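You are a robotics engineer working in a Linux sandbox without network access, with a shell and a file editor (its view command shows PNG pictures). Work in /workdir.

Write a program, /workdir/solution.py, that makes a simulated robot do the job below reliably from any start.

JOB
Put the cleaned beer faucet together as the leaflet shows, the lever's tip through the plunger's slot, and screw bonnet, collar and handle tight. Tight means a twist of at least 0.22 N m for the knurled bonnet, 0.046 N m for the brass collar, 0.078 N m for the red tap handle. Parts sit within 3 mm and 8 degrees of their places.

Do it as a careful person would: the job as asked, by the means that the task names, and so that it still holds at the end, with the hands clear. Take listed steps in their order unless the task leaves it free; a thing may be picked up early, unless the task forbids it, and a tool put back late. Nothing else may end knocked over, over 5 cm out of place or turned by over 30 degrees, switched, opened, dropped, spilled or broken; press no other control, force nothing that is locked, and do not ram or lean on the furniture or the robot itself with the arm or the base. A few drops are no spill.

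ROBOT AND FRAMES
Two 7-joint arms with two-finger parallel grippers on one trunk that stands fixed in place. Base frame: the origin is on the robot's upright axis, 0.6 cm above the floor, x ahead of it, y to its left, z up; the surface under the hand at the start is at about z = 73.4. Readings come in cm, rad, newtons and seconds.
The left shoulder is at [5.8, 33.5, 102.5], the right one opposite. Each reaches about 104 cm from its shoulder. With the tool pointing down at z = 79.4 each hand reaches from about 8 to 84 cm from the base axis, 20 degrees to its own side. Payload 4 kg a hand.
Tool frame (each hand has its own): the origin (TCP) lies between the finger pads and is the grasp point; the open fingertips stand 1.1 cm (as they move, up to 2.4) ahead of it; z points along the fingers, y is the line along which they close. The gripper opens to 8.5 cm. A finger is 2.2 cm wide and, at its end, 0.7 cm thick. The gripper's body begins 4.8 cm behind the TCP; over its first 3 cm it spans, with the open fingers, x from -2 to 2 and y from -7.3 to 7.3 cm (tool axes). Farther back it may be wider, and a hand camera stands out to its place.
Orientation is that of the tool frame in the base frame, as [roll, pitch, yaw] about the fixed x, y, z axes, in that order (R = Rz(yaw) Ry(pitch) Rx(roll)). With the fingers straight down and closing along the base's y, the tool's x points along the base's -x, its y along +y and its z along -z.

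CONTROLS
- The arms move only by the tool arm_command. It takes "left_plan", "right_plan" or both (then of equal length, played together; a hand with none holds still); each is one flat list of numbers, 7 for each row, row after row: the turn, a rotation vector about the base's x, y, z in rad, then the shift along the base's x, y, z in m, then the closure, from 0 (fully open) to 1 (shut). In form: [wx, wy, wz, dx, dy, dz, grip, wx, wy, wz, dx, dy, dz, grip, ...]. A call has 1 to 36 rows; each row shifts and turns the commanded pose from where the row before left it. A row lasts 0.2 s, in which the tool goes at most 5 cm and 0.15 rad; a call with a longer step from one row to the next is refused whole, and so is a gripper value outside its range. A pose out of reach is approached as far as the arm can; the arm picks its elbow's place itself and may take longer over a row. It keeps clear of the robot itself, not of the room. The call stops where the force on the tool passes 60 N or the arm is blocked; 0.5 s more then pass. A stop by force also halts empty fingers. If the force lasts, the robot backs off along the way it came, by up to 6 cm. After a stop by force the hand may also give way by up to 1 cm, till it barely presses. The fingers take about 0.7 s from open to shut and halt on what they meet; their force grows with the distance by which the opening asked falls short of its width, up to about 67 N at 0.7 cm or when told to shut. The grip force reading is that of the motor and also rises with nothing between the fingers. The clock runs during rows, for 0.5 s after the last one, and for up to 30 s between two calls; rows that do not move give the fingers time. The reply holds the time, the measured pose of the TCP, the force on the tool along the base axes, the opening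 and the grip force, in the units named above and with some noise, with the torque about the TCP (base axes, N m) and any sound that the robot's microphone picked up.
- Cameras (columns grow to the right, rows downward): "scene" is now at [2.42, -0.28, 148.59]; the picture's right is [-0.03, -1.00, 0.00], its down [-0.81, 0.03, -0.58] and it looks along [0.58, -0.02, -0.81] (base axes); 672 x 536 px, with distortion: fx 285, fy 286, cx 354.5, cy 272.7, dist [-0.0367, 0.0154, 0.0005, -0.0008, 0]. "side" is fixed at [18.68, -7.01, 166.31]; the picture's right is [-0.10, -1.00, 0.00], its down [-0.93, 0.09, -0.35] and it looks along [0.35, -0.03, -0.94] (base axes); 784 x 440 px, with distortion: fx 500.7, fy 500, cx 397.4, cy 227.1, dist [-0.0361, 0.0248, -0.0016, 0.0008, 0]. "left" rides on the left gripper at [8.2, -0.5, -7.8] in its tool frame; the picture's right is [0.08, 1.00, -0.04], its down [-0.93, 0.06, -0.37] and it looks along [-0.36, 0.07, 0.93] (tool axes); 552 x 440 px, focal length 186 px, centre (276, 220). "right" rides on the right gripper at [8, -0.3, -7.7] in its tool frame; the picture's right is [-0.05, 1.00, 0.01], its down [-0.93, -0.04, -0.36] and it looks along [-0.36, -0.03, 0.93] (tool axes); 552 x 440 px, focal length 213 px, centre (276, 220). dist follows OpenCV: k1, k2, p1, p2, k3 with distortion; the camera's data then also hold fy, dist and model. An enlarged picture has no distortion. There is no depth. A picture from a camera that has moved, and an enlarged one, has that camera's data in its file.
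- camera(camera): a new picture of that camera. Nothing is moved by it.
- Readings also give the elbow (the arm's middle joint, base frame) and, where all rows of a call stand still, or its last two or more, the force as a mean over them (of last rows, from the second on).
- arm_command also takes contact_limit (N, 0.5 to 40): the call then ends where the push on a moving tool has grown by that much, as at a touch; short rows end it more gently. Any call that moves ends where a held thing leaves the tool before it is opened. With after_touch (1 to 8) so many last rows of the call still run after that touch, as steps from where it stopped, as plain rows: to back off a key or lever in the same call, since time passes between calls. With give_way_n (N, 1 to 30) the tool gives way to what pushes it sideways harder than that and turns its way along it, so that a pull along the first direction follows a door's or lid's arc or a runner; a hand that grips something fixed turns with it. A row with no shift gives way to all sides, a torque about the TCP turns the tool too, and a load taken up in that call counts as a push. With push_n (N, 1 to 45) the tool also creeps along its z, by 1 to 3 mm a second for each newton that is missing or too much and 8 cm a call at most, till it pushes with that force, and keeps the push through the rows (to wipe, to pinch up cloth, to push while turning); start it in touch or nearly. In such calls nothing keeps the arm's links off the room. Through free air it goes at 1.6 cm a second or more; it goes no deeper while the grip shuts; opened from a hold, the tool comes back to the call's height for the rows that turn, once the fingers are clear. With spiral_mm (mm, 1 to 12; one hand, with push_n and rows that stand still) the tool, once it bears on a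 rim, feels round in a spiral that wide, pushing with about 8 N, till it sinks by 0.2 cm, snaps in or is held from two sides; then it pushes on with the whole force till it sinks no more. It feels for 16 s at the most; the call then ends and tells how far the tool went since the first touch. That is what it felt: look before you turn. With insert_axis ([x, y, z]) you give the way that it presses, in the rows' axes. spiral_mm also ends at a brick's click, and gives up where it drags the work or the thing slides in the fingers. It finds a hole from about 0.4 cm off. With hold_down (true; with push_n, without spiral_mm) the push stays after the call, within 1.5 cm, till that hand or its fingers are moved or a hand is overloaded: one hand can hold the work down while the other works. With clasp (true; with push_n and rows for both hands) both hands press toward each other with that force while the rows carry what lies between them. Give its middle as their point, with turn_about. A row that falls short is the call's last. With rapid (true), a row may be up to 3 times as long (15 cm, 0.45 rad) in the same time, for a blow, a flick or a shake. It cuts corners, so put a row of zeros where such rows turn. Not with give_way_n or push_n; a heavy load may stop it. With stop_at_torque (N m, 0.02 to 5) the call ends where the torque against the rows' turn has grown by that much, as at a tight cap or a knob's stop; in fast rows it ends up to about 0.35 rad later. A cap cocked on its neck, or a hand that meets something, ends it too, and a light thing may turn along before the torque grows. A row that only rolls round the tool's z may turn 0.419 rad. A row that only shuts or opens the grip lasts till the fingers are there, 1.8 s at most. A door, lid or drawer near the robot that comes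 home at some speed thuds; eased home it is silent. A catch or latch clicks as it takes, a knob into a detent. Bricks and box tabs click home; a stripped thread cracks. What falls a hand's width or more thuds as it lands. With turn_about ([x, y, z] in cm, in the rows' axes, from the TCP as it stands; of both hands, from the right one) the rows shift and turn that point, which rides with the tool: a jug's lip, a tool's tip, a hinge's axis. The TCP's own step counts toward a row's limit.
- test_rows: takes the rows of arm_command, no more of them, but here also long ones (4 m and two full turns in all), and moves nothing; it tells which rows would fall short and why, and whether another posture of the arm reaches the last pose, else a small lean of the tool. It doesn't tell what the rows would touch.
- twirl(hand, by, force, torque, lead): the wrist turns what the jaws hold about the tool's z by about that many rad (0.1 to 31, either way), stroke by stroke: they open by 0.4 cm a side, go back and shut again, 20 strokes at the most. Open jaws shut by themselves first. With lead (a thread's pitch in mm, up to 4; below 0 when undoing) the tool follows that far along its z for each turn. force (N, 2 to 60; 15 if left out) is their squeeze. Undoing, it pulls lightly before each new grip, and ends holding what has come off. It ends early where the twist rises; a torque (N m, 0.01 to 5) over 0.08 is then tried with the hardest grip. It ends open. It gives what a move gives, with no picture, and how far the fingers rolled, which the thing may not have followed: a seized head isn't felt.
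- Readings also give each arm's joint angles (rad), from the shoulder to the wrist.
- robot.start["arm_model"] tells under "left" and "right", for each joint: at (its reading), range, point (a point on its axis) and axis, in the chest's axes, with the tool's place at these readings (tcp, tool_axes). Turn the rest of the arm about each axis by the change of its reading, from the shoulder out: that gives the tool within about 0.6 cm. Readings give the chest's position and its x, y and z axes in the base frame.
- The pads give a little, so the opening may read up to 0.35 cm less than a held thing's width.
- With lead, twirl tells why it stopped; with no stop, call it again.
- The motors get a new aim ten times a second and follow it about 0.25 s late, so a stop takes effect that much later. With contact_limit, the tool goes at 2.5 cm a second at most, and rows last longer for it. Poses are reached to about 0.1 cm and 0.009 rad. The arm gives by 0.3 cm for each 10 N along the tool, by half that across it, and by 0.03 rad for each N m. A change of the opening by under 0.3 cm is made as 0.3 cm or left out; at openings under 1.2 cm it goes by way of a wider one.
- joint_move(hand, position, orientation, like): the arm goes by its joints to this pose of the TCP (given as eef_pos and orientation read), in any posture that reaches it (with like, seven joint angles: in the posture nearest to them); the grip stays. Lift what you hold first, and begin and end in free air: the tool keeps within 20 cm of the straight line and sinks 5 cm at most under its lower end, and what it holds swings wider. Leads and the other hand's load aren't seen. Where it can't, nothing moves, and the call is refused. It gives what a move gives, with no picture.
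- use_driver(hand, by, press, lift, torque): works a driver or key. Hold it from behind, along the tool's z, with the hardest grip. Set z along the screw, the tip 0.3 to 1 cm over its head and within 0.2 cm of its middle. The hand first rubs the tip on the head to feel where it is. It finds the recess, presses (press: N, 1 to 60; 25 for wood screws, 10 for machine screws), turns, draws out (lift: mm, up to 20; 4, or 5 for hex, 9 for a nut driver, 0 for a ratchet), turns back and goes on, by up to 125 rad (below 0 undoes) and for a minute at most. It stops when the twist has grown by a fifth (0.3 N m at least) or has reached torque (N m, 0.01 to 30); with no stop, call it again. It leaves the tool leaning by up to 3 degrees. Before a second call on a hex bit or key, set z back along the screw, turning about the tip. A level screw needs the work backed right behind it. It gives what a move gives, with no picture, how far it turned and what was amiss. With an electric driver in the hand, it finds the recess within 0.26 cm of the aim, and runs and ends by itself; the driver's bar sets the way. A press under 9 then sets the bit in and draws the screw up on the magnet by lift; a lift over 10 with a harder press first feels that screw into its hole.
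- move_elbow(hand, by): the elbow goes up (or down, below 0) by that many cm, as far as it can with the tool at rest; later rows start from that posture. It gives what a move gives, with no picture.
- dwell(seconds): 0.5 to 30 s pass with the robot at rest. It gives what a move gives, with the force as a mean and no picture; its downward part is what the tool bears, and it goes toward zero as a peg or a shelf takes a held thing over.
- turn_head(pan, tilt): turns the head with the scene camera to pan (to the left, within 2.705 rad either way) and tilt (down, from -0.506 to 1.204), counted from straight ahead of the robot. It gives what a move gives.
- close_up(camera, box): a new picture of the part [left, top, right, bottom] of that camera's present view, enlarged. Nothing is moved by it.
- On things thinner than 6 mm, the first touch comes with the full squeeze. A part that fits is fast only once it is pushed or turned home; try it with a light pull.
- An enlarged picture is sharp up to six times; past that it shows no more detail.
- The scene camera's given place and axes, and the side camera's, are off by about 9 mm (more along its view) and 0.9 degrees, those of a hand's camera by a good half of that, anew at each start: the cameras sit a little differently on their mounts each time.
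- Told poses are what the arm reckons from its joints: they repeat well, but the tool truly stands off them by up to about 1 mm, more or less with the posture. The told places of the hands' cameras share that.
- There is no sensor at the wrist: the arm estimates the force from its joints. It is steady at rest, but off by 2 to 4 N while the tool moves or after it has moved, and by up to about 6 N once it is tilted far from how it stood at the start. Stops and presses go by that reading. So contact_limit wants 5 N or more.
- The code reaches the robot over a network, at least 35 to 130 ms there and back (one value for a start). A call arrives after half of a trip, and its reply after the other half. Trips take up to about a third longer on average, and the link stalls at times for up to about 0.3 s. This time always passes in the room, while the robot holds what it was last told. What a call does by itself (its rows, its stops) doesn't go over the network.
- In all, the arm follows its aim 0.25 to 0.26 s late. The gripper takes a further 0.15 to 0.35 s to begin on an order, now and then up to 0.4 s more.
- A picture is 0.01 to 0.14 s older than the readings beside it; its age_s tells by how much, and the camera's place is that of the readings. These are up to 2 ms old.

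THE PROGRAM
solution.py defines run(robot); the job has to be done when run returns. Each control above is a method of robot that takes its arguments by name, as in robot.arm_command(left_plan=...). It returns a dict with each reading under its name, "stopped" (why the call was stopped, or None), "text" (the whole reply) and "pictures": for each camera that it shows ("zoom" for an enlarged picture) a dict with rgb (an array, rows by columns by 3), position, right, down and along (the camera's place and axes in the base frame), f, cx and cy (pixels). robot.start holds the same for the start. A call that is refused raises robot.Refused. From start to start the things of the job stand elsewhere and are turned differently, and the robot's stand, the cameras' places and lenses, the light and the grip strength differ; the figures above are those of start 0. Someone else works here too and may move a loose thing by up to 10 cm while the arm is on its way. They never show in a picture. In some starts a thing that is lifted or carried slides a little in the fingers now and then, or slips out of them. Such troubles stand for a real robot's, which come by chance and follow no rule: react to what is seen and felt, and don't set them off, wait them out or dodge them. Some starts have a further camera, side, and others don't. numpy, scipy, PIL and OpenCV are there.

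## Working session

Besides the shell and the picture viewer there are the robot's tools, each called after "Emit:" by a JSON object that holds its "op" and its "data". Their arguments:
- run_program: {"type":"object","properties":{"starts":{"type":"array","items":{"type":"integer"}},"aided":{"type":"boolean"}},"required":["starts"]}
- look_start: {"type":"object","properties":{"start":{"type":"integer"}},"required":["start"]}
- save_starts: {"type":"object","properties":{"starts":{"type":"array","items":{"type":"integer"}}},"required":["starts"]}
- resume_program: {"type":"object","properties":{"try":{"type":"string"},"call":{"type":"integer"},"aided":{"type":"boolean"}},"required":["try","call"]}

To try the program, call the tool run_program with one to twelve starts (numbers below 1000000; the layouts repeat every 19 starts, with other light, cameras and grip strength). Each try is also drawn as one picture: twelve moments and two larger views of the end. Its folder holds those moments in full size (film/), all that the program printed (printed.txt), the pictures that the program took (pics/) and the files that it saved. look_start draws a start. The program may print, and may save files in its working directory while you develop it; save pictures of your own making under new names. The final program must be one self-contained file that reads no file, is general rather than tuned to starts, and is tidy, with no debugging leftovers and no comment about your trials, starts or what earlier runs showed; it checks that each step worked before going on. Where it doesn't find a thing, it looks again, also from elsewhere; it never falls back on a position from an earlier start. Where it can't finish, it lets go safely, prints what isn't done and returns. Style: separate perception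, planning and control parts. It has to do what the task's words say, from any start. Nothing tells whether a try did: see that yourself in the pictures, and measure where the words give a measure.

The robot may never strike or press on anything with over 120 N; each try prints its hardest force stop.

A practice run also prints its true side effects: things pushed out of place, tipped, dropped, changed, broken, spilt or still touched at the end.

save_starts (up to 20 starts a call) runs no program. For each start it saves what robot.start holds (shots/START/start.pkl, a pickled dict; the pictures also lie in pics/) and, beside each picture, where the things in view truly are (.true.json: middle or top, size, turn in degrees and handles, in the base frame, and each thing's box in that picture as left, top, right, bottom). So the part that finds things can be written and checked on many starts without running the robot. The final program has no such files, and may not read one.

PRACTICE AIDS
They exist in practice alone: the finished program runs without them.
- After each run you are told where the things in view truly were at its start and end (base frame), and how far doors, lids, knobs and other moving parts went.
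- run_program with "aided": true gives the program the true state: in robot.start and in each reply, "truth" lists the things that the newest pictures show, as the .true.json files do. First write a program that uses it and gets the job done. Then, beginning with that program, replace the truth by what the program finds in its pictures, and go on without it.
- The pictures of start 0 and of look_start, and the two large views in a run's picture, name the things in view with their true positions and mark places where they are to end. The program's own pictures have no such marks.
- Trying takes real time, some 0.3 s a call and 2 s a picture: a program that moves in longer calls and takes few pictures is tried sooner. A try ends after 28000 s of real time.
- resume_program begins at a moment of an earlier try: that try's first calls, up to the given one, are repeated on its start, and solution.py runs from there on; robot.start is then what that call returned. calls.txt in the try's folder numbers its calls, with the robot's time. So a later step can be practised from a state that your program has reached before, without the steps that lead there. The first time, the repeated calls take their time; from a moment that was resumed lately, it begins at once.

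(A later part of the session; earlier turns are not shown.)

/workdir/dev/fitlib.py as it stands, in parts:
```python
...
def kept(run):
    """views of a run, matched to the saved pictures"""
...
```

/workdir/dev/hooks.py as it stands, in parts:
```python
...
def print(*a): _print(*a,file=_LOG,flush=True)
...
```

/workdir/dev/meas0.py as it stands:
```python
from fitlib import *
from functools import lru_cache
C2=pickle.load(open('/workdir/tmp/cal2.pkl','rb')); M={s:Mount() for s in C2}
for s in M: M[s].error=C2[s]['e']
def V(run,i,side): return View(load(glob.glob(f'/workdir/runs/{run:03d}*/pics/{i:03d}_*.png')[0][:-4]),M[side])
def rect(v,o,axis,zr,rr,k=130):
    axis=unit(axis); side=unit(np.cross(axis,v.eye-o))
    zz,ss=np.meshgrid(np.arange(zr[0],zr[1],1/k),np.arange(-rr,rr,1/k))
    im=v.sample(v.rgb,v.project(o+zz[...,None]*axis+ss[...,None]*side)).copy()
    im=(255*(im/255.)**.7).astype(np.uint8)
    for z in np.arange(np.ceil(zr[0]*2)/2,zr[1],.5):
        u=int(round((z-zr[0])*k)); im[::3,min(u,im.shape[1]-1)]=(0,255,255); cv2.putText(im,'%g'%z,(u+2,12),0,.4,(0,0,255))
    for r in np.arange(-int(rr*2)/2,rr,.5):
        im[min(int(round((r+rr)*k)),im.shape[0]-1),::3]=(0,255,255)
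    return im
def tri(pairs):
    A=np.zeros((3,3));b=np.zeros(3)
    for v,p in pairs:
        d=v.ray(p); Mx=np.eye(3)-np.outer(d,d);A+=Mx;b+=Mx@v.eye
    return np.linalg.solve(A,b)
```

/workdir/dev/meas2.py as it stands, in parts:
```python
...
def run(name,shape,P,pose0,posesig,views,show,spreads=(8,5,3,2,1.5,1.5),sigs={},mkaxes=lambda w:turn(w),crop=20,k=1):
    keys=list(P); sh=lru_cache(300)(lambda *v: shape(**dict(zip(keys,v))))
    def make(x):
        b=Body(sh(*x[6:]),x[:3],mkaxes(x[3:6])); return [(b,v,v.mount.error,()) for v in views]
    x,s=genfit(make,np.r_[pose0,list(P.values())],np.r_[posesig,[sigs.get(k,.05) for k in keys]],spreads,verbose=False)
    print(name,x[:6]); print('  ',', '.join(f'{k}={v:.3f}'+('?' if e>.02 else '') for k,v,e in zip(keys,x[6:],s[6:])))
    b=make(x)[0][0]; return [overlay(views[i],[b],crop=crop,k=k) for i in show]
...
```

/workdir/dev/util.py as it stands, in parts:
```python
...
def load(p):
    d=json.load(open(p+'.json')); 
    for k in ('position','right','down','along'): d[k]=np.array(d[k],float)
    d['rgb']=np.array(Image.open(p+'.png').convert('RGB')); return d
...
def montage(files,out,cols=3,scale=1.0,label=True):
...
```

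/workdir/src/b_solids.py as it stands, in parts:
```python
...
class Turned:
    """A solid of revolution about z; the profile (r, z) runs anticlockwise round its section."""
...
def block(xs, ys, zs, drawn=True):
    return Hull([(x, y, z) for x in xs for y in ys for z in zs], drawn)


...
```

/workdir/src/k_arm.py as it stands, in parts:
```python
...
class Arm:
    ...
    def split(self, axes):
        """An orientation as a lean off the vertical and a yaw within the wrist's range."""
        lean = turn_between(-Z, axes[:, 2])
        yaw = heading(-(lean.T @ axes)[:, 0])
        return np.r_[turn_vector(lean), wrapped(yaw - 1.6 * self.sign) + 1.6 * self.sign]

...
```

```bash
cd /workdir && cat dev/meas2.py dev/meas1.py dev/e4.py dev/e3.py; cat layouts.txt | head -60
```

```text
from meas0 import *
K=kept('008_start0')
ALONG_X=np.array([[0,0,1],[0,1,0],[-1,0,0.]])
def run(name,shape,P,pose0,posesig,views,show,spreads=(8,5,3,2,1.5,1.5),sigs={},mkaxes=lambda w:turn(w),crop=20,k=1):
    keys=list(P); sh=lru_cache(300)(lambda *v: shape(**dict(zip(keys,v))))
    def make(x):
        b=Body(sh(*x[6:]),x[:3],mkaxes(x[3:6])); return [(b,v,v.mount.error,()) for v in views]
    x,s=genfit(make,np.r_[pose0,list(P.values())],np.r_[posesig,[sigs.get(k,.05) for k in keys]],spreads,verbose=False)
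    print(name,x[:6]); print('  ',', '.join(f'{k}={v:.3f}'+('?' if e>.02 else '') for k,v,e in zip(keys,x[6:],s[6:])))
    b=make(x)[0][0]; return [overlay(views[i],[b],crop=crop,k=k) for i in show]
def faucet(R,z0,z1,r0,b0,b1,Rb,c0,c1,c2,Rc,rc,rb,rb2,Rn,H,rn,hn,ri,ri2,hi,pz,px0,px1,py,sx0,sx1,sy,sr,sh,q0,q1,qy):
    S=[Turned([(0,z0),(r0,z0),(R,z1),(R,b0),(Rb,b0),(Rb,b1),(R,b1),(R,c0),(Rc,c1),(Rc,c2-.1),(rc,c2),(rb2,c2),(rb,c2-.15),(rb,-2),(0,-2)],axes=ALONG_X),
       Turned([(ri2,.9),(Rn,.9),(Rn,H-hn),(rn,H),(ri,H),(ri2,H-hi)]),
       block((px0,px1),(-py,py),(pz-.6,pz)),block((q0,q1),(-qy,qy),(pz,-1))]
    S+=[Turned([(0,0),(sr,0),(sr,sh),(0,sh)],(x,y,pz)) for x in (sx0,sx1) for y in (-sy,sy)]
    return S
def plunger(z0,r0,z1,R,z2,z3,r3,z4,z5,z6,z7,r7,r8,z9,Rs,z10,Rt,z11,r11):
    return [Turned([(0,z0),(r0,z0),(R,z1),(R,z2),(r3,z3),(r3,z4),(R,z5),(R,z6),(r7,z7),(r8,z7),(Rs,z9),(Rs,z10),(Rt,z10),(Rt,z11),(r11,-z0),(0,-z0)])]
if __name__=='__main__':
    F=[v for v in K if v.tag=='faucet']; print(len(F))
    ims=run('faucet',faucet,dict(R=1.1,z0=-3,z1=-2.5,r0=.75,b0=1.17,b1=1.95,Rb=1.35,c0=2.0,c1=2.15,c2=3.1,Rc=1.29,rc=1.2,rb=.65,rb2=.8,Rn=1.08,H=2.2,rn=.97,hn=.12,ri=.8,ri2=.72,hi=.1,pz=-7.3,px0=-5.35,px1=5.35,py=3.35,sx0=-4.5,sx1=4.55,sy=2.5,sr=.33,sh=.25,q0=1.17,q1=1.95,qy=.8),
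        [56.96,-12.9,81.29,0,0,np.radians(-89.2)],[.2,.2,.2,1e-5,1e-5,.02],F,[0,1,2,3,5,11,12,13,14],spreads=(12,8,5,3,2,1.5,1.5),sigs=dict(pz=.3,H=.2,qy=.2))
    a=np.radians(-103); A=turn_between(Z,[np.cos(a),np.sin(a),0])
    ims+=run('plunger',plunger,dict(z0=-3.13,r0=.42,z1=-2.95,R=.59,z2=-.38,z3=-.28,r3=.39,z4=.55,z5=.63,z6=1.25,z7=1.47,r7=.4,r8=.83,z9=1.57,Rs=.94,z10=2.1,Rt=.68,z11=2.9,r11=.5),[59.72,-33.62,75.78,0,0,0],[.2]*3+[.02]*3,[v for v in K if v.tag=='plunger'],[1,2,3],mkaxes=lambda w:turn(w)@A)
    montage(ims,'../tmp/m.png',4,.92)
from meas0 import *
a=np.radians(-103); ax=np.array([np.cos(a),np.sin(a),0])
ims=[rect(V(4,5,'right'),np.array([59.72,-33.62,75.78]),ax,(-3.5,3.5),1.6)]
v14,v15,v31,v32=[V(4,i,'right') for i in (14,15,31,32)]
N=tri([(v14,(808-552,668-440)),(v31,(266,1108-880))]); print('neck',N)
S=[tri([(v15,(1245-1104,591-440)),(v32,(747-552,1089-880))]),tri([(v15,(1484-1104,577-440)),(v32,(935-552,977-880))])]; print(S)
P=[tri([(v15,(1223-1104,570-440)),(v32,(723-552,1081-880))]),tri([(v15,(1507-1104,553-440)),(v32,(943-552,947-880))]),tri([(v15,(1504-1104,718-440)),(v32,(1015-552,1105-880))]),tri([(v15,(1243-1104,730-440)),(v32,(807-552,1216-880))])]; print(np.array(P))
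fa=unit(level(P[0]-P[1]+P[3]-P[2])); print(fa,np.degrees(heading(fa)))
ims.append(rect(v31,N-[0,0,2.6],fa,(-4,3.6),1.6))
ims.append(rect(v14,N-[0,0,2.6],fa,(-4,3.6),1.6))
ims.append(rect(V(4,36,'right'),N,Z,(-4,1),1.6))
LOG=pickle.load(open('/workdir/runs/005_start0/log_parts.pkl','rb'))
for l in LOG:
    if l['tag'] in('side ball lever','side red tap handle','under knurled bonnet'):
        p,o,w=l['other']['left']; R=Rotation.from_euler('xyz',o).as_matrix(); print(l['tag'],p,R[:,2])
        if 'lever' in l['tag']: ims.append(rect(View(l['pic'],M['right']),np.array([50.1,5.9,94.88]),-R[:,2],(-3.5,3.5),1.6))
ims.append(rect(V(4,53,'left'),np.array([49.7,18.8,74.14]),Z,(-1.5,9.5),1.6,90))
montage(ims,'/workdir/tmp/m.png',2,1)
def run(robot):
    L,R=Arm(robot,'left'),Arm(robot,'right')
    L.mount.error=np.r_[-0.193,0.247,0.717,np.radians([-0.452,-0.205,0.384])]; R.mount.error=np.r_[0.114,0.409,-0.796,np.radians([0.715,-0.391,0.348])]
    N=np.array([56.96,-12.9,81.2]); tag('faucet')
    for off,yaw in (((0,0,8),0),((-7,0,6),0),((7,0,7),0),((0,-8,7),-1.57),((0,0,8),-1.57),((0,-3,7),-3.14),((0,-3,7),-4.5),((0,-9,6),-4.5),((0,-9,1),-4.5)):
        R.move(N+off,pointing_down(yaw),rest=3); R.look(N,3.3)
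        if off[2]>6: R.look(N-[0,0,6],6)
    R.move(N+[0,-12,10]); P=np.array([59.7,-33.4,75.5]); tag('plunger')
    for off,yaw in (((0,0,8),-3.14),((0,0,7),-1.57),((0,-8,7),-1.57),((-3,0,5),0),((7,0,7),0)):
        R.move(P+off,pointing_down(yaw),rest=3); R.look(P,3.6)
    B=np.array([49.4,11.2,74.7]); L.call('dwell',seconds=.5)
    for off,yaw in (((0,0,15),0),((0,0,15),1.57),((0,0,15),3.1)):
        tag('board'); L.move(B+off,pointing_down(yaw),rest=3); L.look(B,8)
        for n in ('ball lever','red tap handle','knurled bonnet','brass collar'): tag(n); L.look(np.array(TRUTH[n]['centre']),3.3)
    L.move(B+[-12,0,15],DOWN); L.move(B+[-12,0,4],DOWN,rest=3)
    for n in ('ball lever','red tap handle','knurled bonnet','brass collar','black ball washer'): tag(n); L.look(np.array(TRUTH[n]['centre']),4.3)
    dump()
def run(robot):
    L,R=Arm(robot,'left'),Arm(robot,'right')
    for a in (L,R):
        a.move([36,a.sign*24,90],DOWN,rest=2); tag('fingers')
        for w in (8.5,2.0):
            if w<8: a.jaws(w,3)
            for sg in ((-1,1) if w>3 else (0,)): a.look(a.position+a.axes@[0.3,sg*(w/2+.3),(-.9 if w>3 else .3)],2.5)
        a.move([30,a.sign*46,100],DOWN)
    H=Head(robot); tag('survey')
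    for y in (27,-27): H.look(np.array([57,y,74.]),23)
    tag('leaflet'); H.look(np.array([88,(robot.start['left_eef_pos'][1]+robot.start['right_eef_pos'][1])/2-10,86.]),28)
    dump()
START 0 ['scene', 'right', 'left', 'side'] [42.48, 17.68, 107.89] [50.55, -20.07, 103.36] [-0.035, 0.948] [285, 213, 186, 501]
   ball lever             [54.0, 7.2, 77.5] [1.4, 1.4, 6.4] -69.0 0 [74.3, 80.7] 
   black ball washer      [48.8, 5.1, 75.4] [1.8, 1.9, 0.5] -57.0 0 [75.1, 75.6] 
   blue friction washer   [46.8, 10.1, 75.3] [1.8, 1.9, 0.3] -65.0 0 [75.1, 75.4] 
   brass collar           [50.4, 13.4, 74.6] [1.8, 1.9, 1.0] 43.0 0 [74.1, 75.1] 
   drying board           [49.4, 11.2, 74.7] [16.9, 10.9, 2.7] -69.0 0 [73.3, 76.0] 
   faucet leaflet         [82.7, -1.8, 87.2] [43.7, 20.0, 27.6] -78.0 0 [73.3, 101.0] 
   knurled bonnet         [46.1, 14.1, 75.3] [2.9, 3.0, 2.2] -115.0 0 [74.1, 76.4] 
   plunger rest           [59.9, -32.7, 74.5] [6.4, 4.4, 2.3] -103.0 0 [73.3, 75.6] 
   red tap handle         [49.7, 18.8, 78.2] [2.5, 2.5, 8.0] 97.0 0 [74.1, 82.2] 
   valve plunger          [59.7, -33.6, 75.8] [6.3, 1.9, 1.9] -103.0 0 [74.8, 76.7] 
START 1 ['scene', 'right', 'left', 'side'] [47.79, 25.87, 101.36] [43.53, -14.76, 110.0] [0.164, 0.958] [380, 186, 202, 599]
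   ball lever             [55.2, 12.3, 77.3] [1.4, 1.4, 6.1] -50.0 0 [74.2, 80.3] 
   black ball washer      [51.2, 9.0, 75.2] [1.7, 1.8, 0.5] 130.0 0 [75.0, 75.5] 
   blue friction washer   [47.8, 12.9, 75.1] [1.7, 1.8, 0.3] 140.0 0 [75.0, 75.3] 
   brass collar           [50.6, 17.1, 74.5] [1.7, 1.8, 1.0] 21.0 0 [74.1, 75.0] 
   drying board           [49.8, 14.6, 74.6] [16.2, 10.5, 2.6] -50.0 0 [73.3, 75.9] 
   knurled bonnet         [43.7, 14.9, 75.1] [2.8, 2.9, 2.1] 48.0 0 [74.1, 76.2] 
   red tap handle         [47.2, 20.5, 77.9] [2.4, 2.4, 7.7] -162.0 0 [74.1, 81.8] 
   valve plunger          [72.3, -19.2, 75.6] [6.0, 1.8, 1.8] -75.0 0 [74.7, 76.5] 
START 2 ['scene', 'right', 'left', 'side'] [47.63, 26.16, 105.54] [44.07, -13.06, 111.21] [0.091, 0.757] [327, 190, 218, 470]
   ball lever             [50.7, 13.4, 78.0] [1.4, 1.4, 6.4] -95.0 0 [74.8, 81.2] 
   black ball washer      [45.1, 13.8, 75.8] [1.8, 1.9, 0.5] -106.0 0 [75.6, 76.1] 
   blue friction washer   [45.6, 19.2, 75.7] [1.8, 1.9, 0.3] 88.0 0 [75.6, 75.9] 
   brass collar           [51.0, 20.9, 75.1] [1.8, 1.9, 1.0] 56.0 0 [74.6, 75.6] 
   drying board           [48.4, 19.1, 75.1] [17.0, 11.0, 2.7] -95.0 0 [73.8, 76.5] 
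   knurled bonnet         [45.2, 23.9, 75.7] [3.0, 3.0, 2.2] -85.0 0 [74.6, 76.8] 
   plunger rest           [60.5, -27.9, 74.9] [6.4, 4.4, 2.3] -56.0 0 [73.8, 76.1] 
   red tap handle         [50.4, 26.6, 78.6] [2.5, 2.5, 8.1] -62.0 0 [74.6, 82.6] 
   valve plunger          [61.0, -28.7, 76.2] [6.3, 1.9, 1.9] -56.0 0 [75.3, 77.2] 
START 3 ['scene', 'right', 'left', 'side'] [37.56, 2.28, 110.92] [48.5, -49.07, 105.9] [-0.349, 0.88] [370, 211, 214, 579]
   ball lever             [58.6, -14.3, 77.7] [1.5, 1.5, 6.5] -136.0 0 [74.5, 80.9] 
   black ball washer      [54.5, -10.2, 75.5] [1.8, 1.9, 0.5] -150.0 0 [75.3, 75.8] 
   blue friction washer   [58.7, -6.5, 75.4] [1.8, 1.9, 0.3] -129.0 0 [75.3, 75.6] 
   brass collar           [62.5, -8.4, 74.8] [1.8, 1.9, 1.0] 60.0 0 [74.3, 75.3] 
   drying board           [60.6, -8.4, 74.8] [17.2, 11.1, 2.7] -136.0 0 [73.5, 76.2] 
   knurled bonnet         [63.8, -2.9, 75.4] [3.0, 3.1, 2.3] -160.0 0 [74.3, 76.5] 
   plunger rest           [61.4, -44.7, 74.6] [6.5, 4.4, 2.3] -107.0 0 [73.5, 75.8] 
   red tap handle         [66.6, -6.6, 78.4] [2.5, 2.5, 8.2] 49.0 0 [74.3, 82.4] 
   scrap tray             [57.6, -73.5, 74.9] [12.2, 9.8, 2.8] -95.0 0 [73.5, 76.2] 
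   valve plunger          [61.1, -45.7, 75.9] [6.4, 1.9, 1.9] -107.0 0 [75.0, 76.9] 
   white spacer           [35.3, -69.1, 75.1] [1.4, 1.5, 3.3] -83.0 0 [73.5, 76.8] 
START 4 ['scene', 'right', 'left', 'side'] [46.48, 28.12, 103.15] [42.4, -17.8, 110.38] [-0.115, 0.644] [337, 206, 188, 617]
   ball lever             [70.4, 10.3, 79.1] [1.5, 1.5, 6.8] -99.0 0 [75.7, 82.5] 
   black ball washer      [64.4, 11.3, 76.8] [1.9, 2.0, 0.5] 113.0 0 [76.5, 77.1] 
   blue friction washer   [65.4, 16.9, 76.7] [1.9, 2.0, 0.3] 84.0 0 [76.5, 76.9] 
   brass collar           [71.5, 14.3, 76.0] [1.9, 2.0, 1.1] -95.0 0 [75.5, 76.5] 
   drying board           [68.3, 16.6, 76.1] [18.1, 11.7, 2.9] -99.0 0 [74.6, 77.5] 
   knurled bonnet         [64.9, 23.1, 76.7] [3.2, 3.2, 2.4] -153.0 0 [75.5, 77.8] 
   plunger rest           [69.4, -22.9, 75.8] [6.8, 4.7, 2.4] -65.0 0 [74.6, 77.1] 
   red tap handle         [71.9, 23.6, 79.8] [2.7, 2.7, 8.6] 175.0 0 [75.5, 84.1] 
   valve plunger          [69.9, -23.8, 77.2] [6.7, 2.0, 2.0] -65.0 0 [76.2, 78.2] 
   white spacer           [51.3, -44.8, 76.4] [1.3, 1.4, 3.5] -83.0 0 [74.6, 78.1] 
START 5 ['scene', 'right', 'left', 'side'] [44.91, 9.88, 106.01] [42.23, -18.19, 110.62] [-0.173, 1.005] [409, 180, 216, 593]
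   ball lever             [73.4, 2.5, 77.9] [1.4, 1.4, 6.1] -46.0 0 [74.8, 80.9] 
   black ball washer      [69.6, -1.3, 75.8] [1.7, 1.8, 0.5] -25.0 0 [75.6, 76.0] 
   blue friction washer   [66.0, 2.5, 75.7] [1.7, 1.8, 0.3] -36.0 0 [75.6, 75.9] 
   brass collar           [69.9, 5.4, 75.1] [1.7, 1.8, 1.0] -23.0 0 [74.6, 75.6] 
   drying board           [67.8, 4.4, 75.1] [16.3, 10.6, 2.6] -46.0 0 [73.8, 76.4] 
   knurled bonnet         [63.7, 5.5, 75.7] [2.8, 2.9, 2.1] -121.0 0 [74.6, 76.7] 
```

View /workdir/start0/pics/000_scene.png

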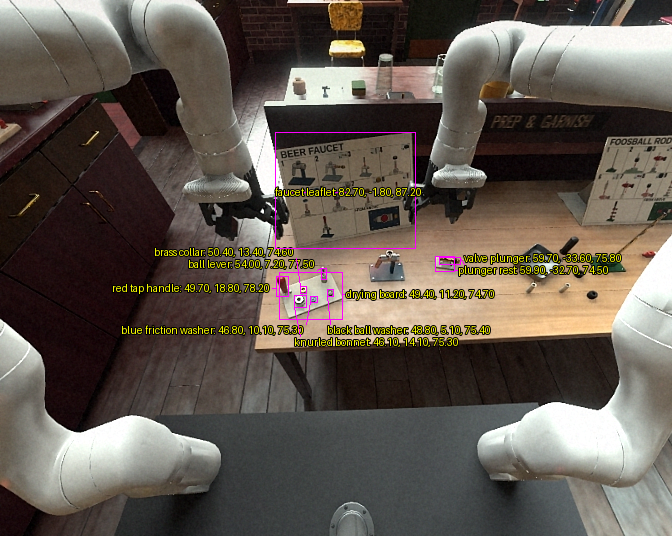

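```bash
cd /workdir/dev && cat meas0.py && python3 -c "
from fitlib import *
K=kept('008_start0')
for v in K: print(v.number,v.tag,v.side,v.file.split('/')[-1],v.rgb.shape)
montage([v.rgb for v in K if v.tag not in('','faucet','plunger')],'../tmp/m.png',5,.7,label=[f'{v.number} {v.tag}' for v in K if v.tag not in('','faucet','plunger')])
"
```

```text
from fitlib import *
from functools import lru_cache
C2=pickle.load(open('/workdir/tmp/cal2.pkl','rb')); M={s:Mount() for s in C2}
for s in M: M[s].error=C2[s]['e']
def V(run,i,side): return View(load(glob.glob(f'/workdir/runs/{run:03d}*/pics/{i:03d}_*.png')[0][:-4]),M[side])
def rect(v,o,axis,zr,rr,k=130):
    axis=unit(axis); side=unit(np.cross(axis,v.eye-o))
    zz,ss=np.meshgrid(np.arange(zr[0],zr[1],1/k),np.arange(-rr,rr,1/k))
    im=v.sample(v.rgb,v.project(o+zz[...,None]*axis+ss[...,None]*side)).copy()
    im=(255*(im/255.)**.7).astype(np.uint8)
    for z in np.arange(np.ceil(zr[0]*2)/2,zr[1],.5):
        u=int(round((z-zr[0])*k)); im[::3,min(u,im.shape[1]-1)]=(0,255,255); cv2.putText(im,'%g'%z,(u+2,12),0,.4,(0,0,255))
    for r in np.arange(-int(rr*2)/2,rr,.5):
        im[min(int(round((r+rr)*k)),im.shape[0]-1),::3]=(0,255,255)
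    return im
def tri(pairs):
    A=np.zeros((3,3));b=np.zeros(3)
    for v,p in pairs:
        d=v.ray(p); Mx=np.eye(3)-np.outer(d,d);A+=Mx;b+=Mx@v.eye
    return np.linalg.solve(A,b)
0  left 000_left.png (440, 552, 3)
1  right 000_right.png (440, 552, 3)
2 faucet right 002_zoom.png (440, 552, 3)
3 faucet right 003_zoom.png (440, 552, 3)
4 faucet right 005_zoom.png (440, 552, 3)
5 faucet right 008_zoom.png (440, 552, 3)
6 faucet right 009_zoom.png (440, 552, 3)
7 faucet right 011_zoom.png (440, 552, 3)
8 faucet right 012_zoom.png (440, 552, 3)
9 faucet right 015_zoom.png (440, 552, 3)
10 faucet right 016_zoom.png (440, 552, 3)
11 faucet right 018_zoom.png (440, 552, 3)
12 faucet right 019_zoom.png (440, 552, 3)
13 faucet right 022_zoom.png (440, 552, 3)
14 faucet right 023_zoom.png (440, 552, 3)
15 faucet right 025_zoom.png (440, 552, 3)
16 faucet right 027_zoom.png (440, 552, 3)
17 plunger right 031_zoom.png (440, 552, 3)
18 plunger right 033_zoom.png (440, 552, 3)
19 plunger right 036_zoom.png (440, 552, 3)
20 plunger right 038_zoom.png (440, 552, 3)
21 plunger right 041_zoom.png (440, 552, 3)
22 board left 044_zoom.png (440, 552, 3)
23 ball lever left 045_zoom.png (440, 552, 3)
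24 red tap handle left 046_zoom.png (440, 552, 3)
25 knurled bonnet left 047_zoom.png (440, 552, 3)
26 brass collar left 048_zoom.png (440, 552, 3)
27 board left 051_zoom.png (440, 552, 3)
28 ball lever left 052_zoom.png (440, 552, 3)
29 red tap handle left 053_zoom.png (440, 552, 3)
30 knurled bonnet left 054_zoom.png (440, 552, 3)
31 brass collar left 055_zoom.png (440, 552, 3)
32 board left 057_zoom.png (440, 552, 3)
33 ball lever left 058_zoom.png (440, 552, 3)
34 red tap handle left 059_zoom.png (440, 552, 3)
35 knurled bonnet left 060_zoom.png (440, 552, 3)
36 brass collar left 061_zoom.png (440, 552, 3)
37 ball lever left 065_zoom.png (440, 552, 3)
38 red tap handle left 066_zoom.png (440, 552, 3)
39 knurled bonnet left 067_zoom.png (440, 552, 3)
40 brass collar left 068_zoom.png (440, 552, 3)
41 black ball washer left 069_zoom.png (440, 552, 3)
```

View /workdir/tmp/m.png

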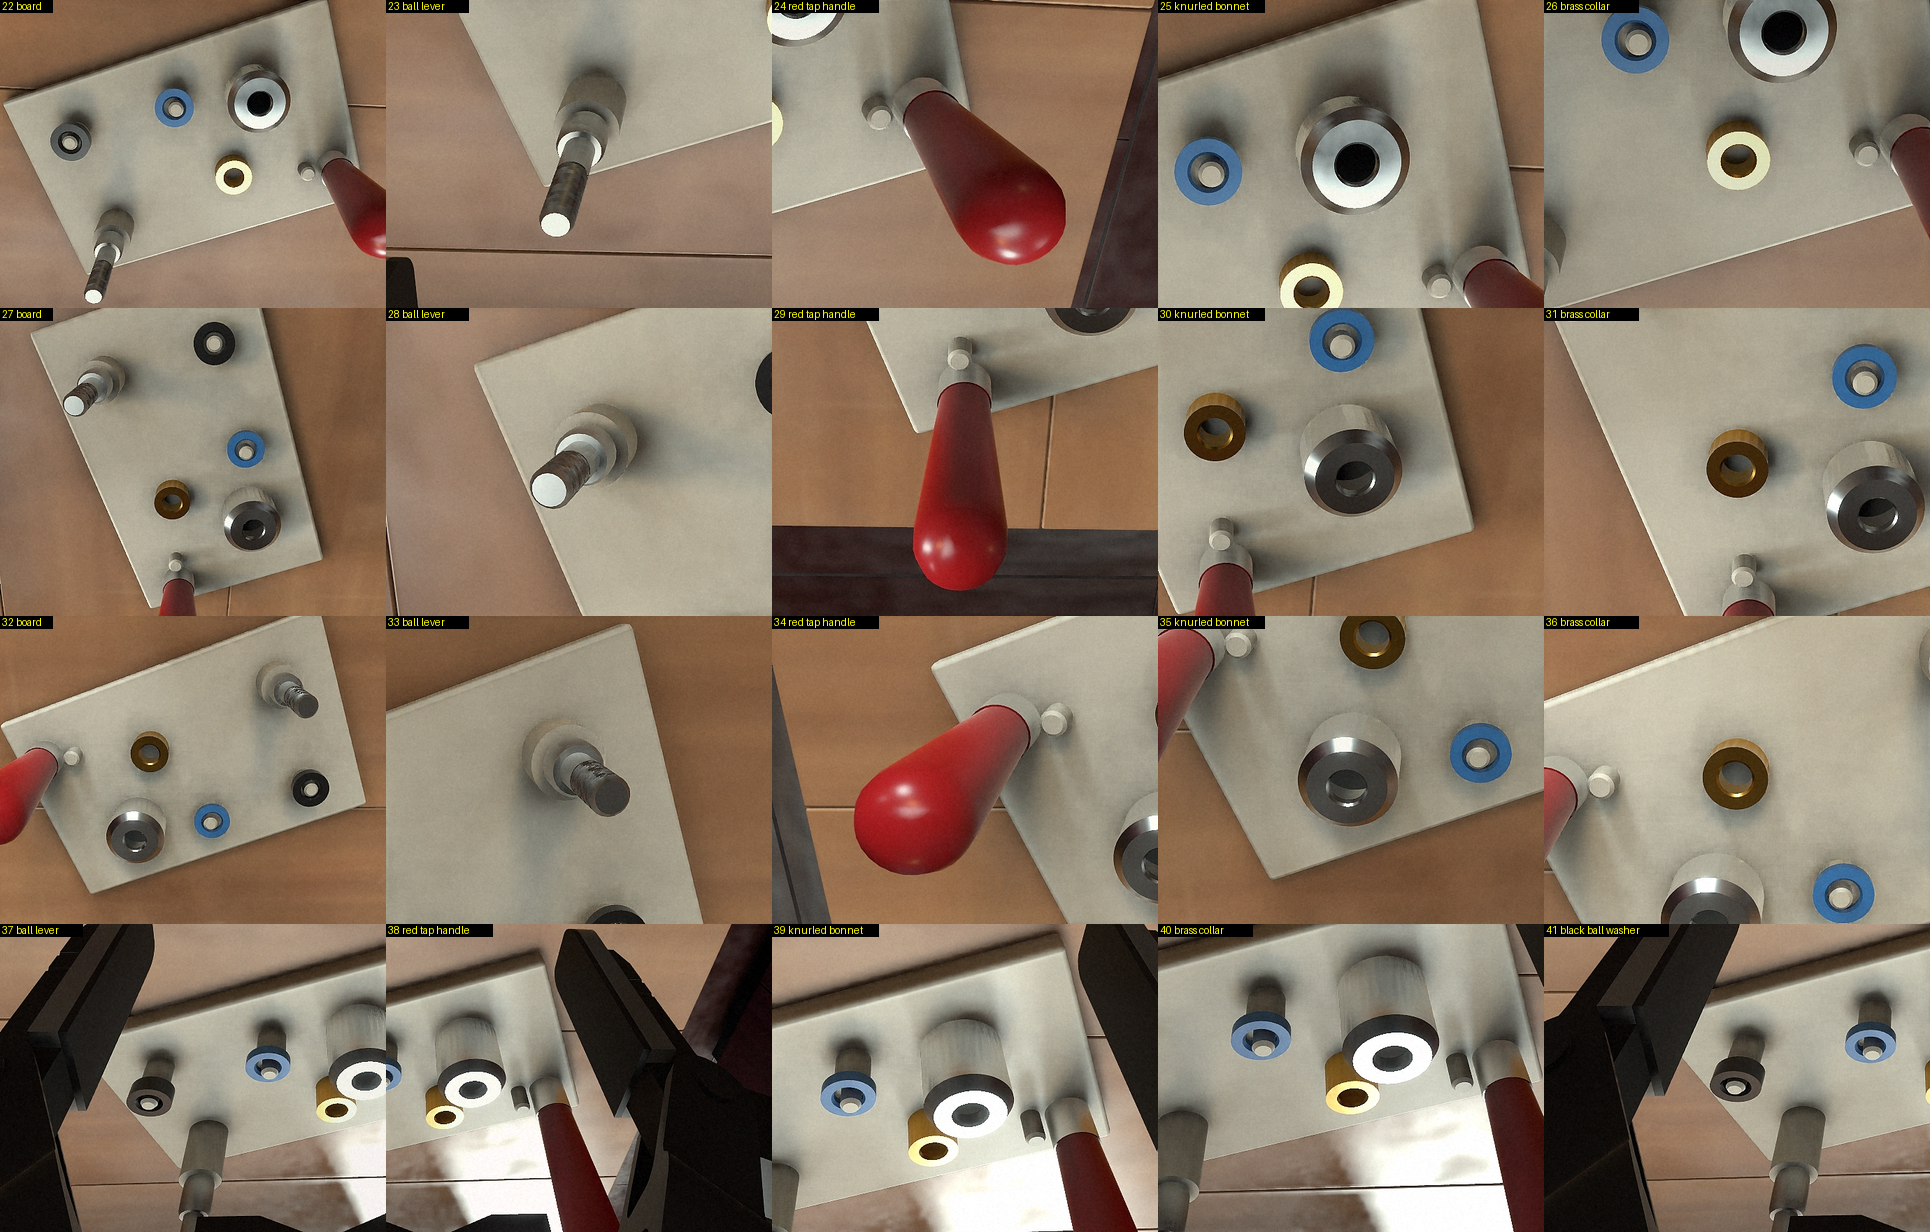

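```bash
cd /workdir/dev && cat > meas3.py <<'EOF'
from meas2 import *
G=lambda *i:[K[j] for j in i]
def bonnet(R,h,hc,rt,ri,ri2,hb): return [Turned([(1.1,0),(R,0),(R,hc),(rt,h),(ri,h),(ri2,h-.05),(ri2,hb),(1.1,hb)])]
def collar(R,h,ri): return [Turned([(ri,0),(R,0),(R,h),(ri,h)])]
def handle(r0,h0,r1,r2,z2,r3,r4,r5,h): return [Turned([(0,0),(r0,0),(r0,h0),(r1,h0),(r2,z2),(r3,7.3),(r4,7.7),(r5,7.95),(0,h)])]
def lever(rb,z1,z2,rb2,rs,h,rt,hc,Rs,hs,ri): return [Turned([(0,1.75),(rb,1.75),(rb,z1),(rb2,z2),(rs,z2),(rs,h-hc),(rt,h),(0,h)]),Turned([(ri,-.2),(Rs,-.2),(Rs,hs),(ri,hs)])]
def board(a,b,t,px,py,r1,r2,h2,r3,h3): return [block((-a,a),(-b,b),(-t,0)),Turned([(0,0),(r3,0),(r3,h3),(0,h3)],(-px,py,0))]+[Turned([(0,0),(r1,0),(r1,1),(.94,1),(.94,1+h),(r2,1+h),(r2,h2),(0,h2)],(x,-py,0)) for x,h in ((0,.3),(px,.5))]
S=[.2]*2+[.03]+[1e-5]*3
ims=run('bonnet',bonnet,dict(R=1.485,h=2.23,hc=1.95,rt=1.15,ri=.6,ri2=.56,hb=1.9),[46.1,14.1,74.14,0,0,0],S,G(25,30,35,31,39,40),[0,1,2,4])
ims+=run('collar',collar,dict(R=.94,h=1,ri=.52),[50.4,13.4,74.14,0,0,0],S,G(26,31,36,30),[0,1,2])
ims+=run('handle',handle,dict(r0=.8,h0=1.4,r1=.76,r2=1.24,z2=6.8,r3=1.2,r4=.95,r5=.5,h=8.05),[49.7,18.8,74.14,0,0,0],S,G(24,29,34,38),[0,1,2,3],sigs=dict(h0=.3,z2=.3,r4=.1,r5=.1))
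ims+=run('lever',lever,dict(rb=.7,z1=2.7,z2=2.97,rb2=.55,rs=.44,h=6.38,rt=.36,hc=.08,Rs=.95,hs=1.8,ri=.72),[54,7.2,74.34,0,0,0],S,G(23,28,33,37,41),[0,1,2,3],sigs=dict(hs=.3,Rs=.1,z1=.2))
ims+=run('board',board,dict(a=8.45,b=5.45,t=.8,px=5.45,py=2.8,r1=.65,r2=.35,h2=1.9,r3=.38,h3=.9),[49.4,11.2,74.14,0,0,np.radians(-69)],S[:5]+[.02],G(22,27,32,25,26,31,36,34,39),[0,1,2,8],sigs=dict(h3=.3,r1=.1))
montage(ims,'../tmp/m.png',5,.72)
EOF
time python3 meas3.py
```

```text
bonnet [46.113 14.101 74.16   0.    -0.     0.   ]
   R=1.477, h=2.274?, hc=1.939?, rt=1.195, ri=0.608, ri2=0.573, hb=1.909?
collar [50.346 13.46  74.144 -0.    -0.     0.   ]
   R=0.945, h=1.009?, ri=0.551
handle [49.744 18.76  74.151 -0.     0.    -0.   ]
   r0=0.811, h0=1.222?, r1=0.808, r2=1.227, z2=6.862?, r3=1.217, r4=1.080, r5=0.500?, h=8.050?
lever [53.942  7.198 74.344 -0.     0.     0.   ]
   rb=0.707, z1=2.755?, z2=2.976?, rb2=0.615, rs=0.439, h=6.378?, rt=0.362, hc=0.087?, Rs=0.984, hs=1.817?, ri=0.694
board [49.392 11.237 74.15  -0.    -0.    -1.197]
   a=8.368, b=5.441, t=0.807?, px=5.421, py=2.786, r1=0.655?, r2=0.366, h2=1.894?, r3=0.367, h3=0.990?
real	0m2.692s
user	0m2.786s
sys	0m0.096s
```

View /workdir/tmp/m.png

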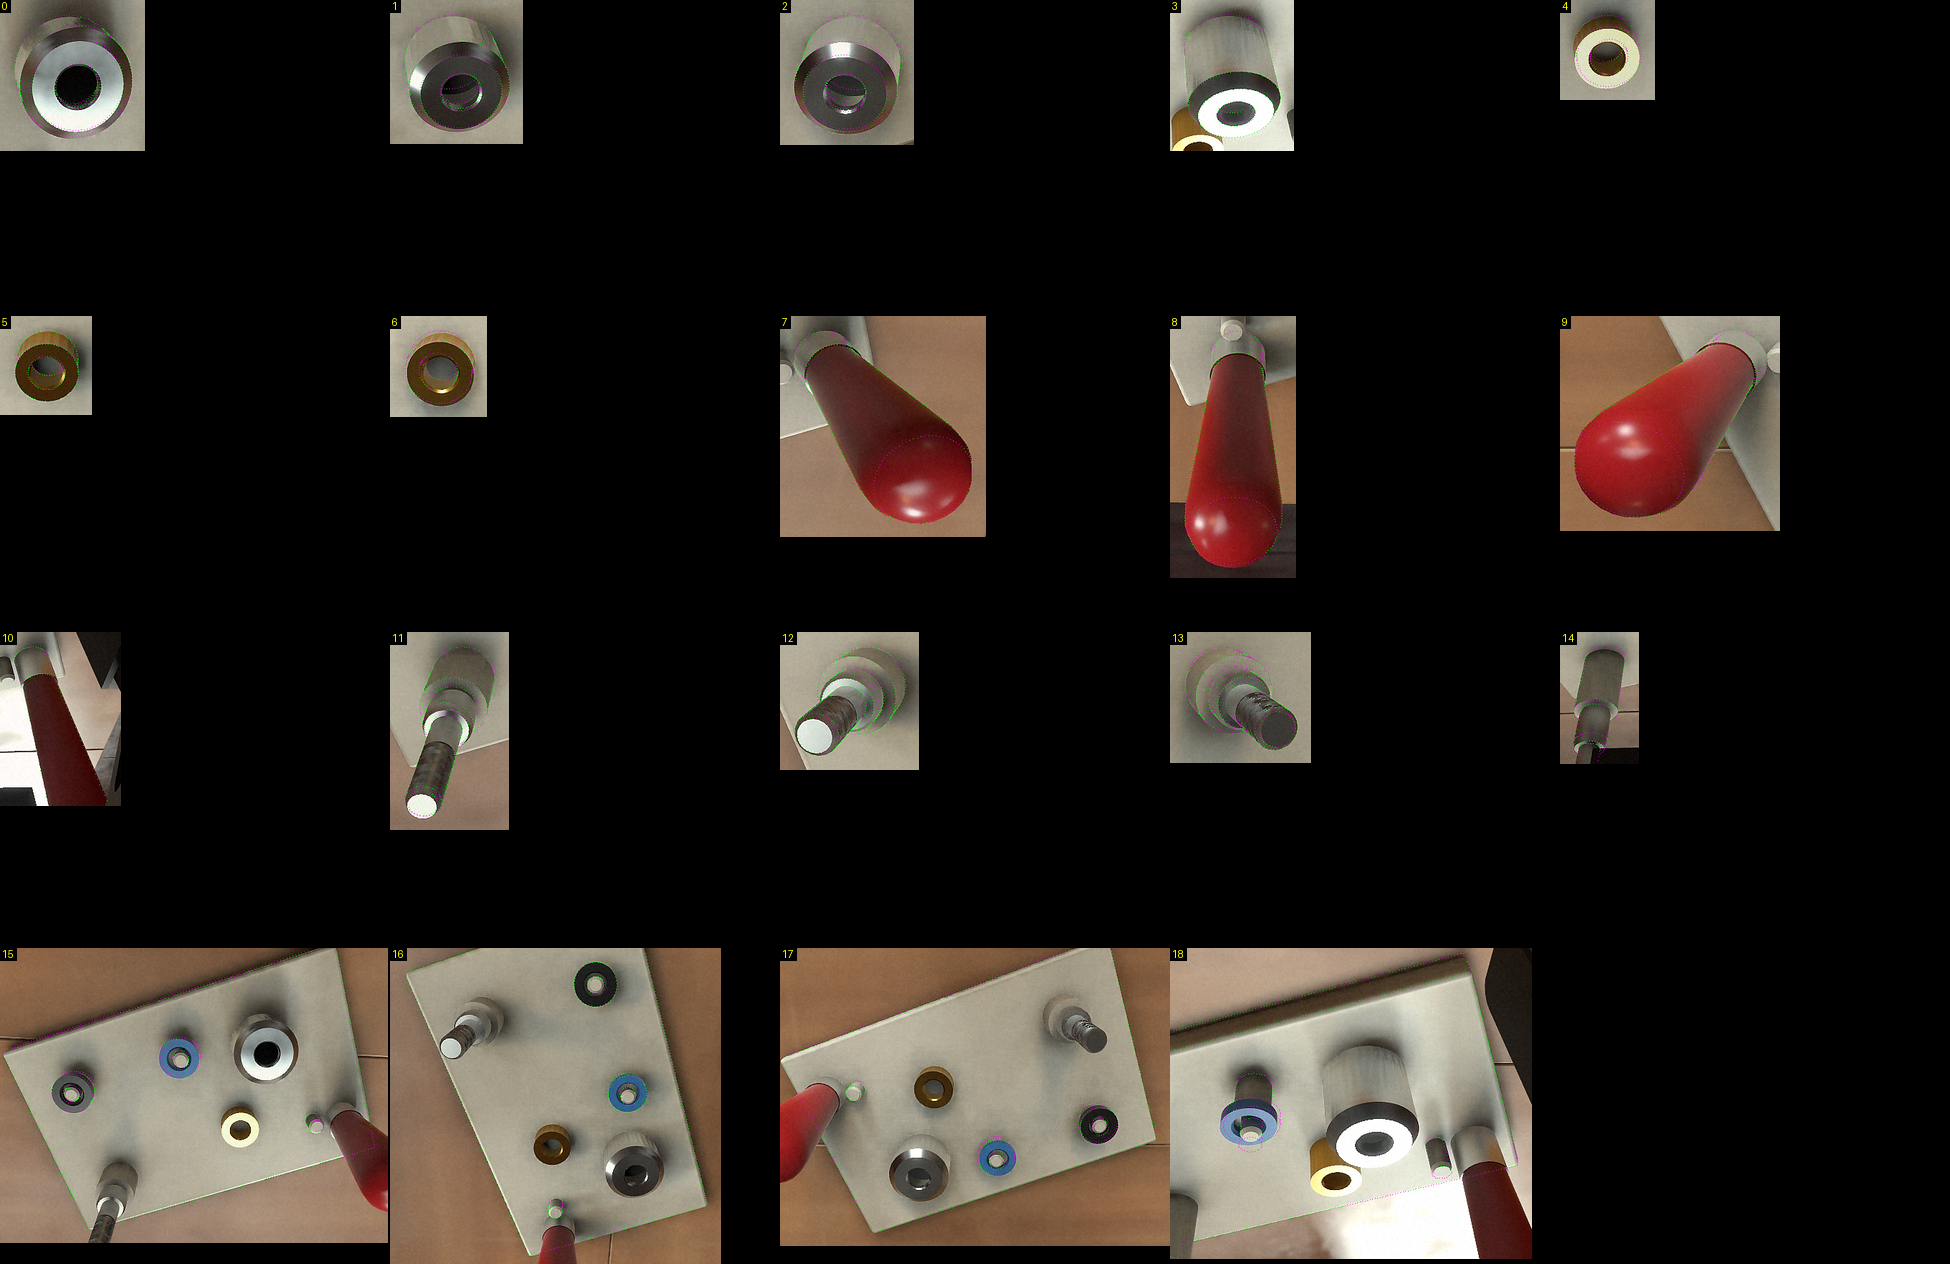

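```bash
cd /workdir/dev && python3 -c "
from fitlib import *
LOG=pickle.load(open('/workdir/runs/005_start0/log_parts.pkl','rb'))
print([l['tag'] for l in LOG])
montage([np.asarray(l['pic']['rgb'],np.uint8) for l in LOG],'../tmp/m.png',5,.7,label=[l['tag'] for l in LOG])
ims=[];lab=[]
for s in range(20):
    K=kept('00[67]_start%d'%s)
    for v in K:
        if v.tag=='survey': ims.append(v.rgb); lab.append(s)
montage(ims,'../tmp/m2.png',8,.37,label=lab)
"
```

```text
['pre ball lever', 'grip ball lever', 'held ball lever', 'side ball lever', 'under ball lever', 'pre black ball washer', 'grip black ball washer', 'held black ball washer', 'side black ball washer', 'under black ball washer', 'pre blue friction washer', 'grip blue friction washer', 'held blue friction washer', 'side blue friction washer', 'under blue friction washer', 'pre knurled bonnet', 'grip knurled bonnet', 'held knurled bonnet', 'side knurled bonnet', 'under knurled bonnet', 'pre brass collar', 'grip brass collar', 'held brass collar', 'side brass collar', 'under brass collar', 'pre red tap handle', 'grip red tap handle', 'held red tap handle', 'side red tap handle', 'under red tap handle']
```

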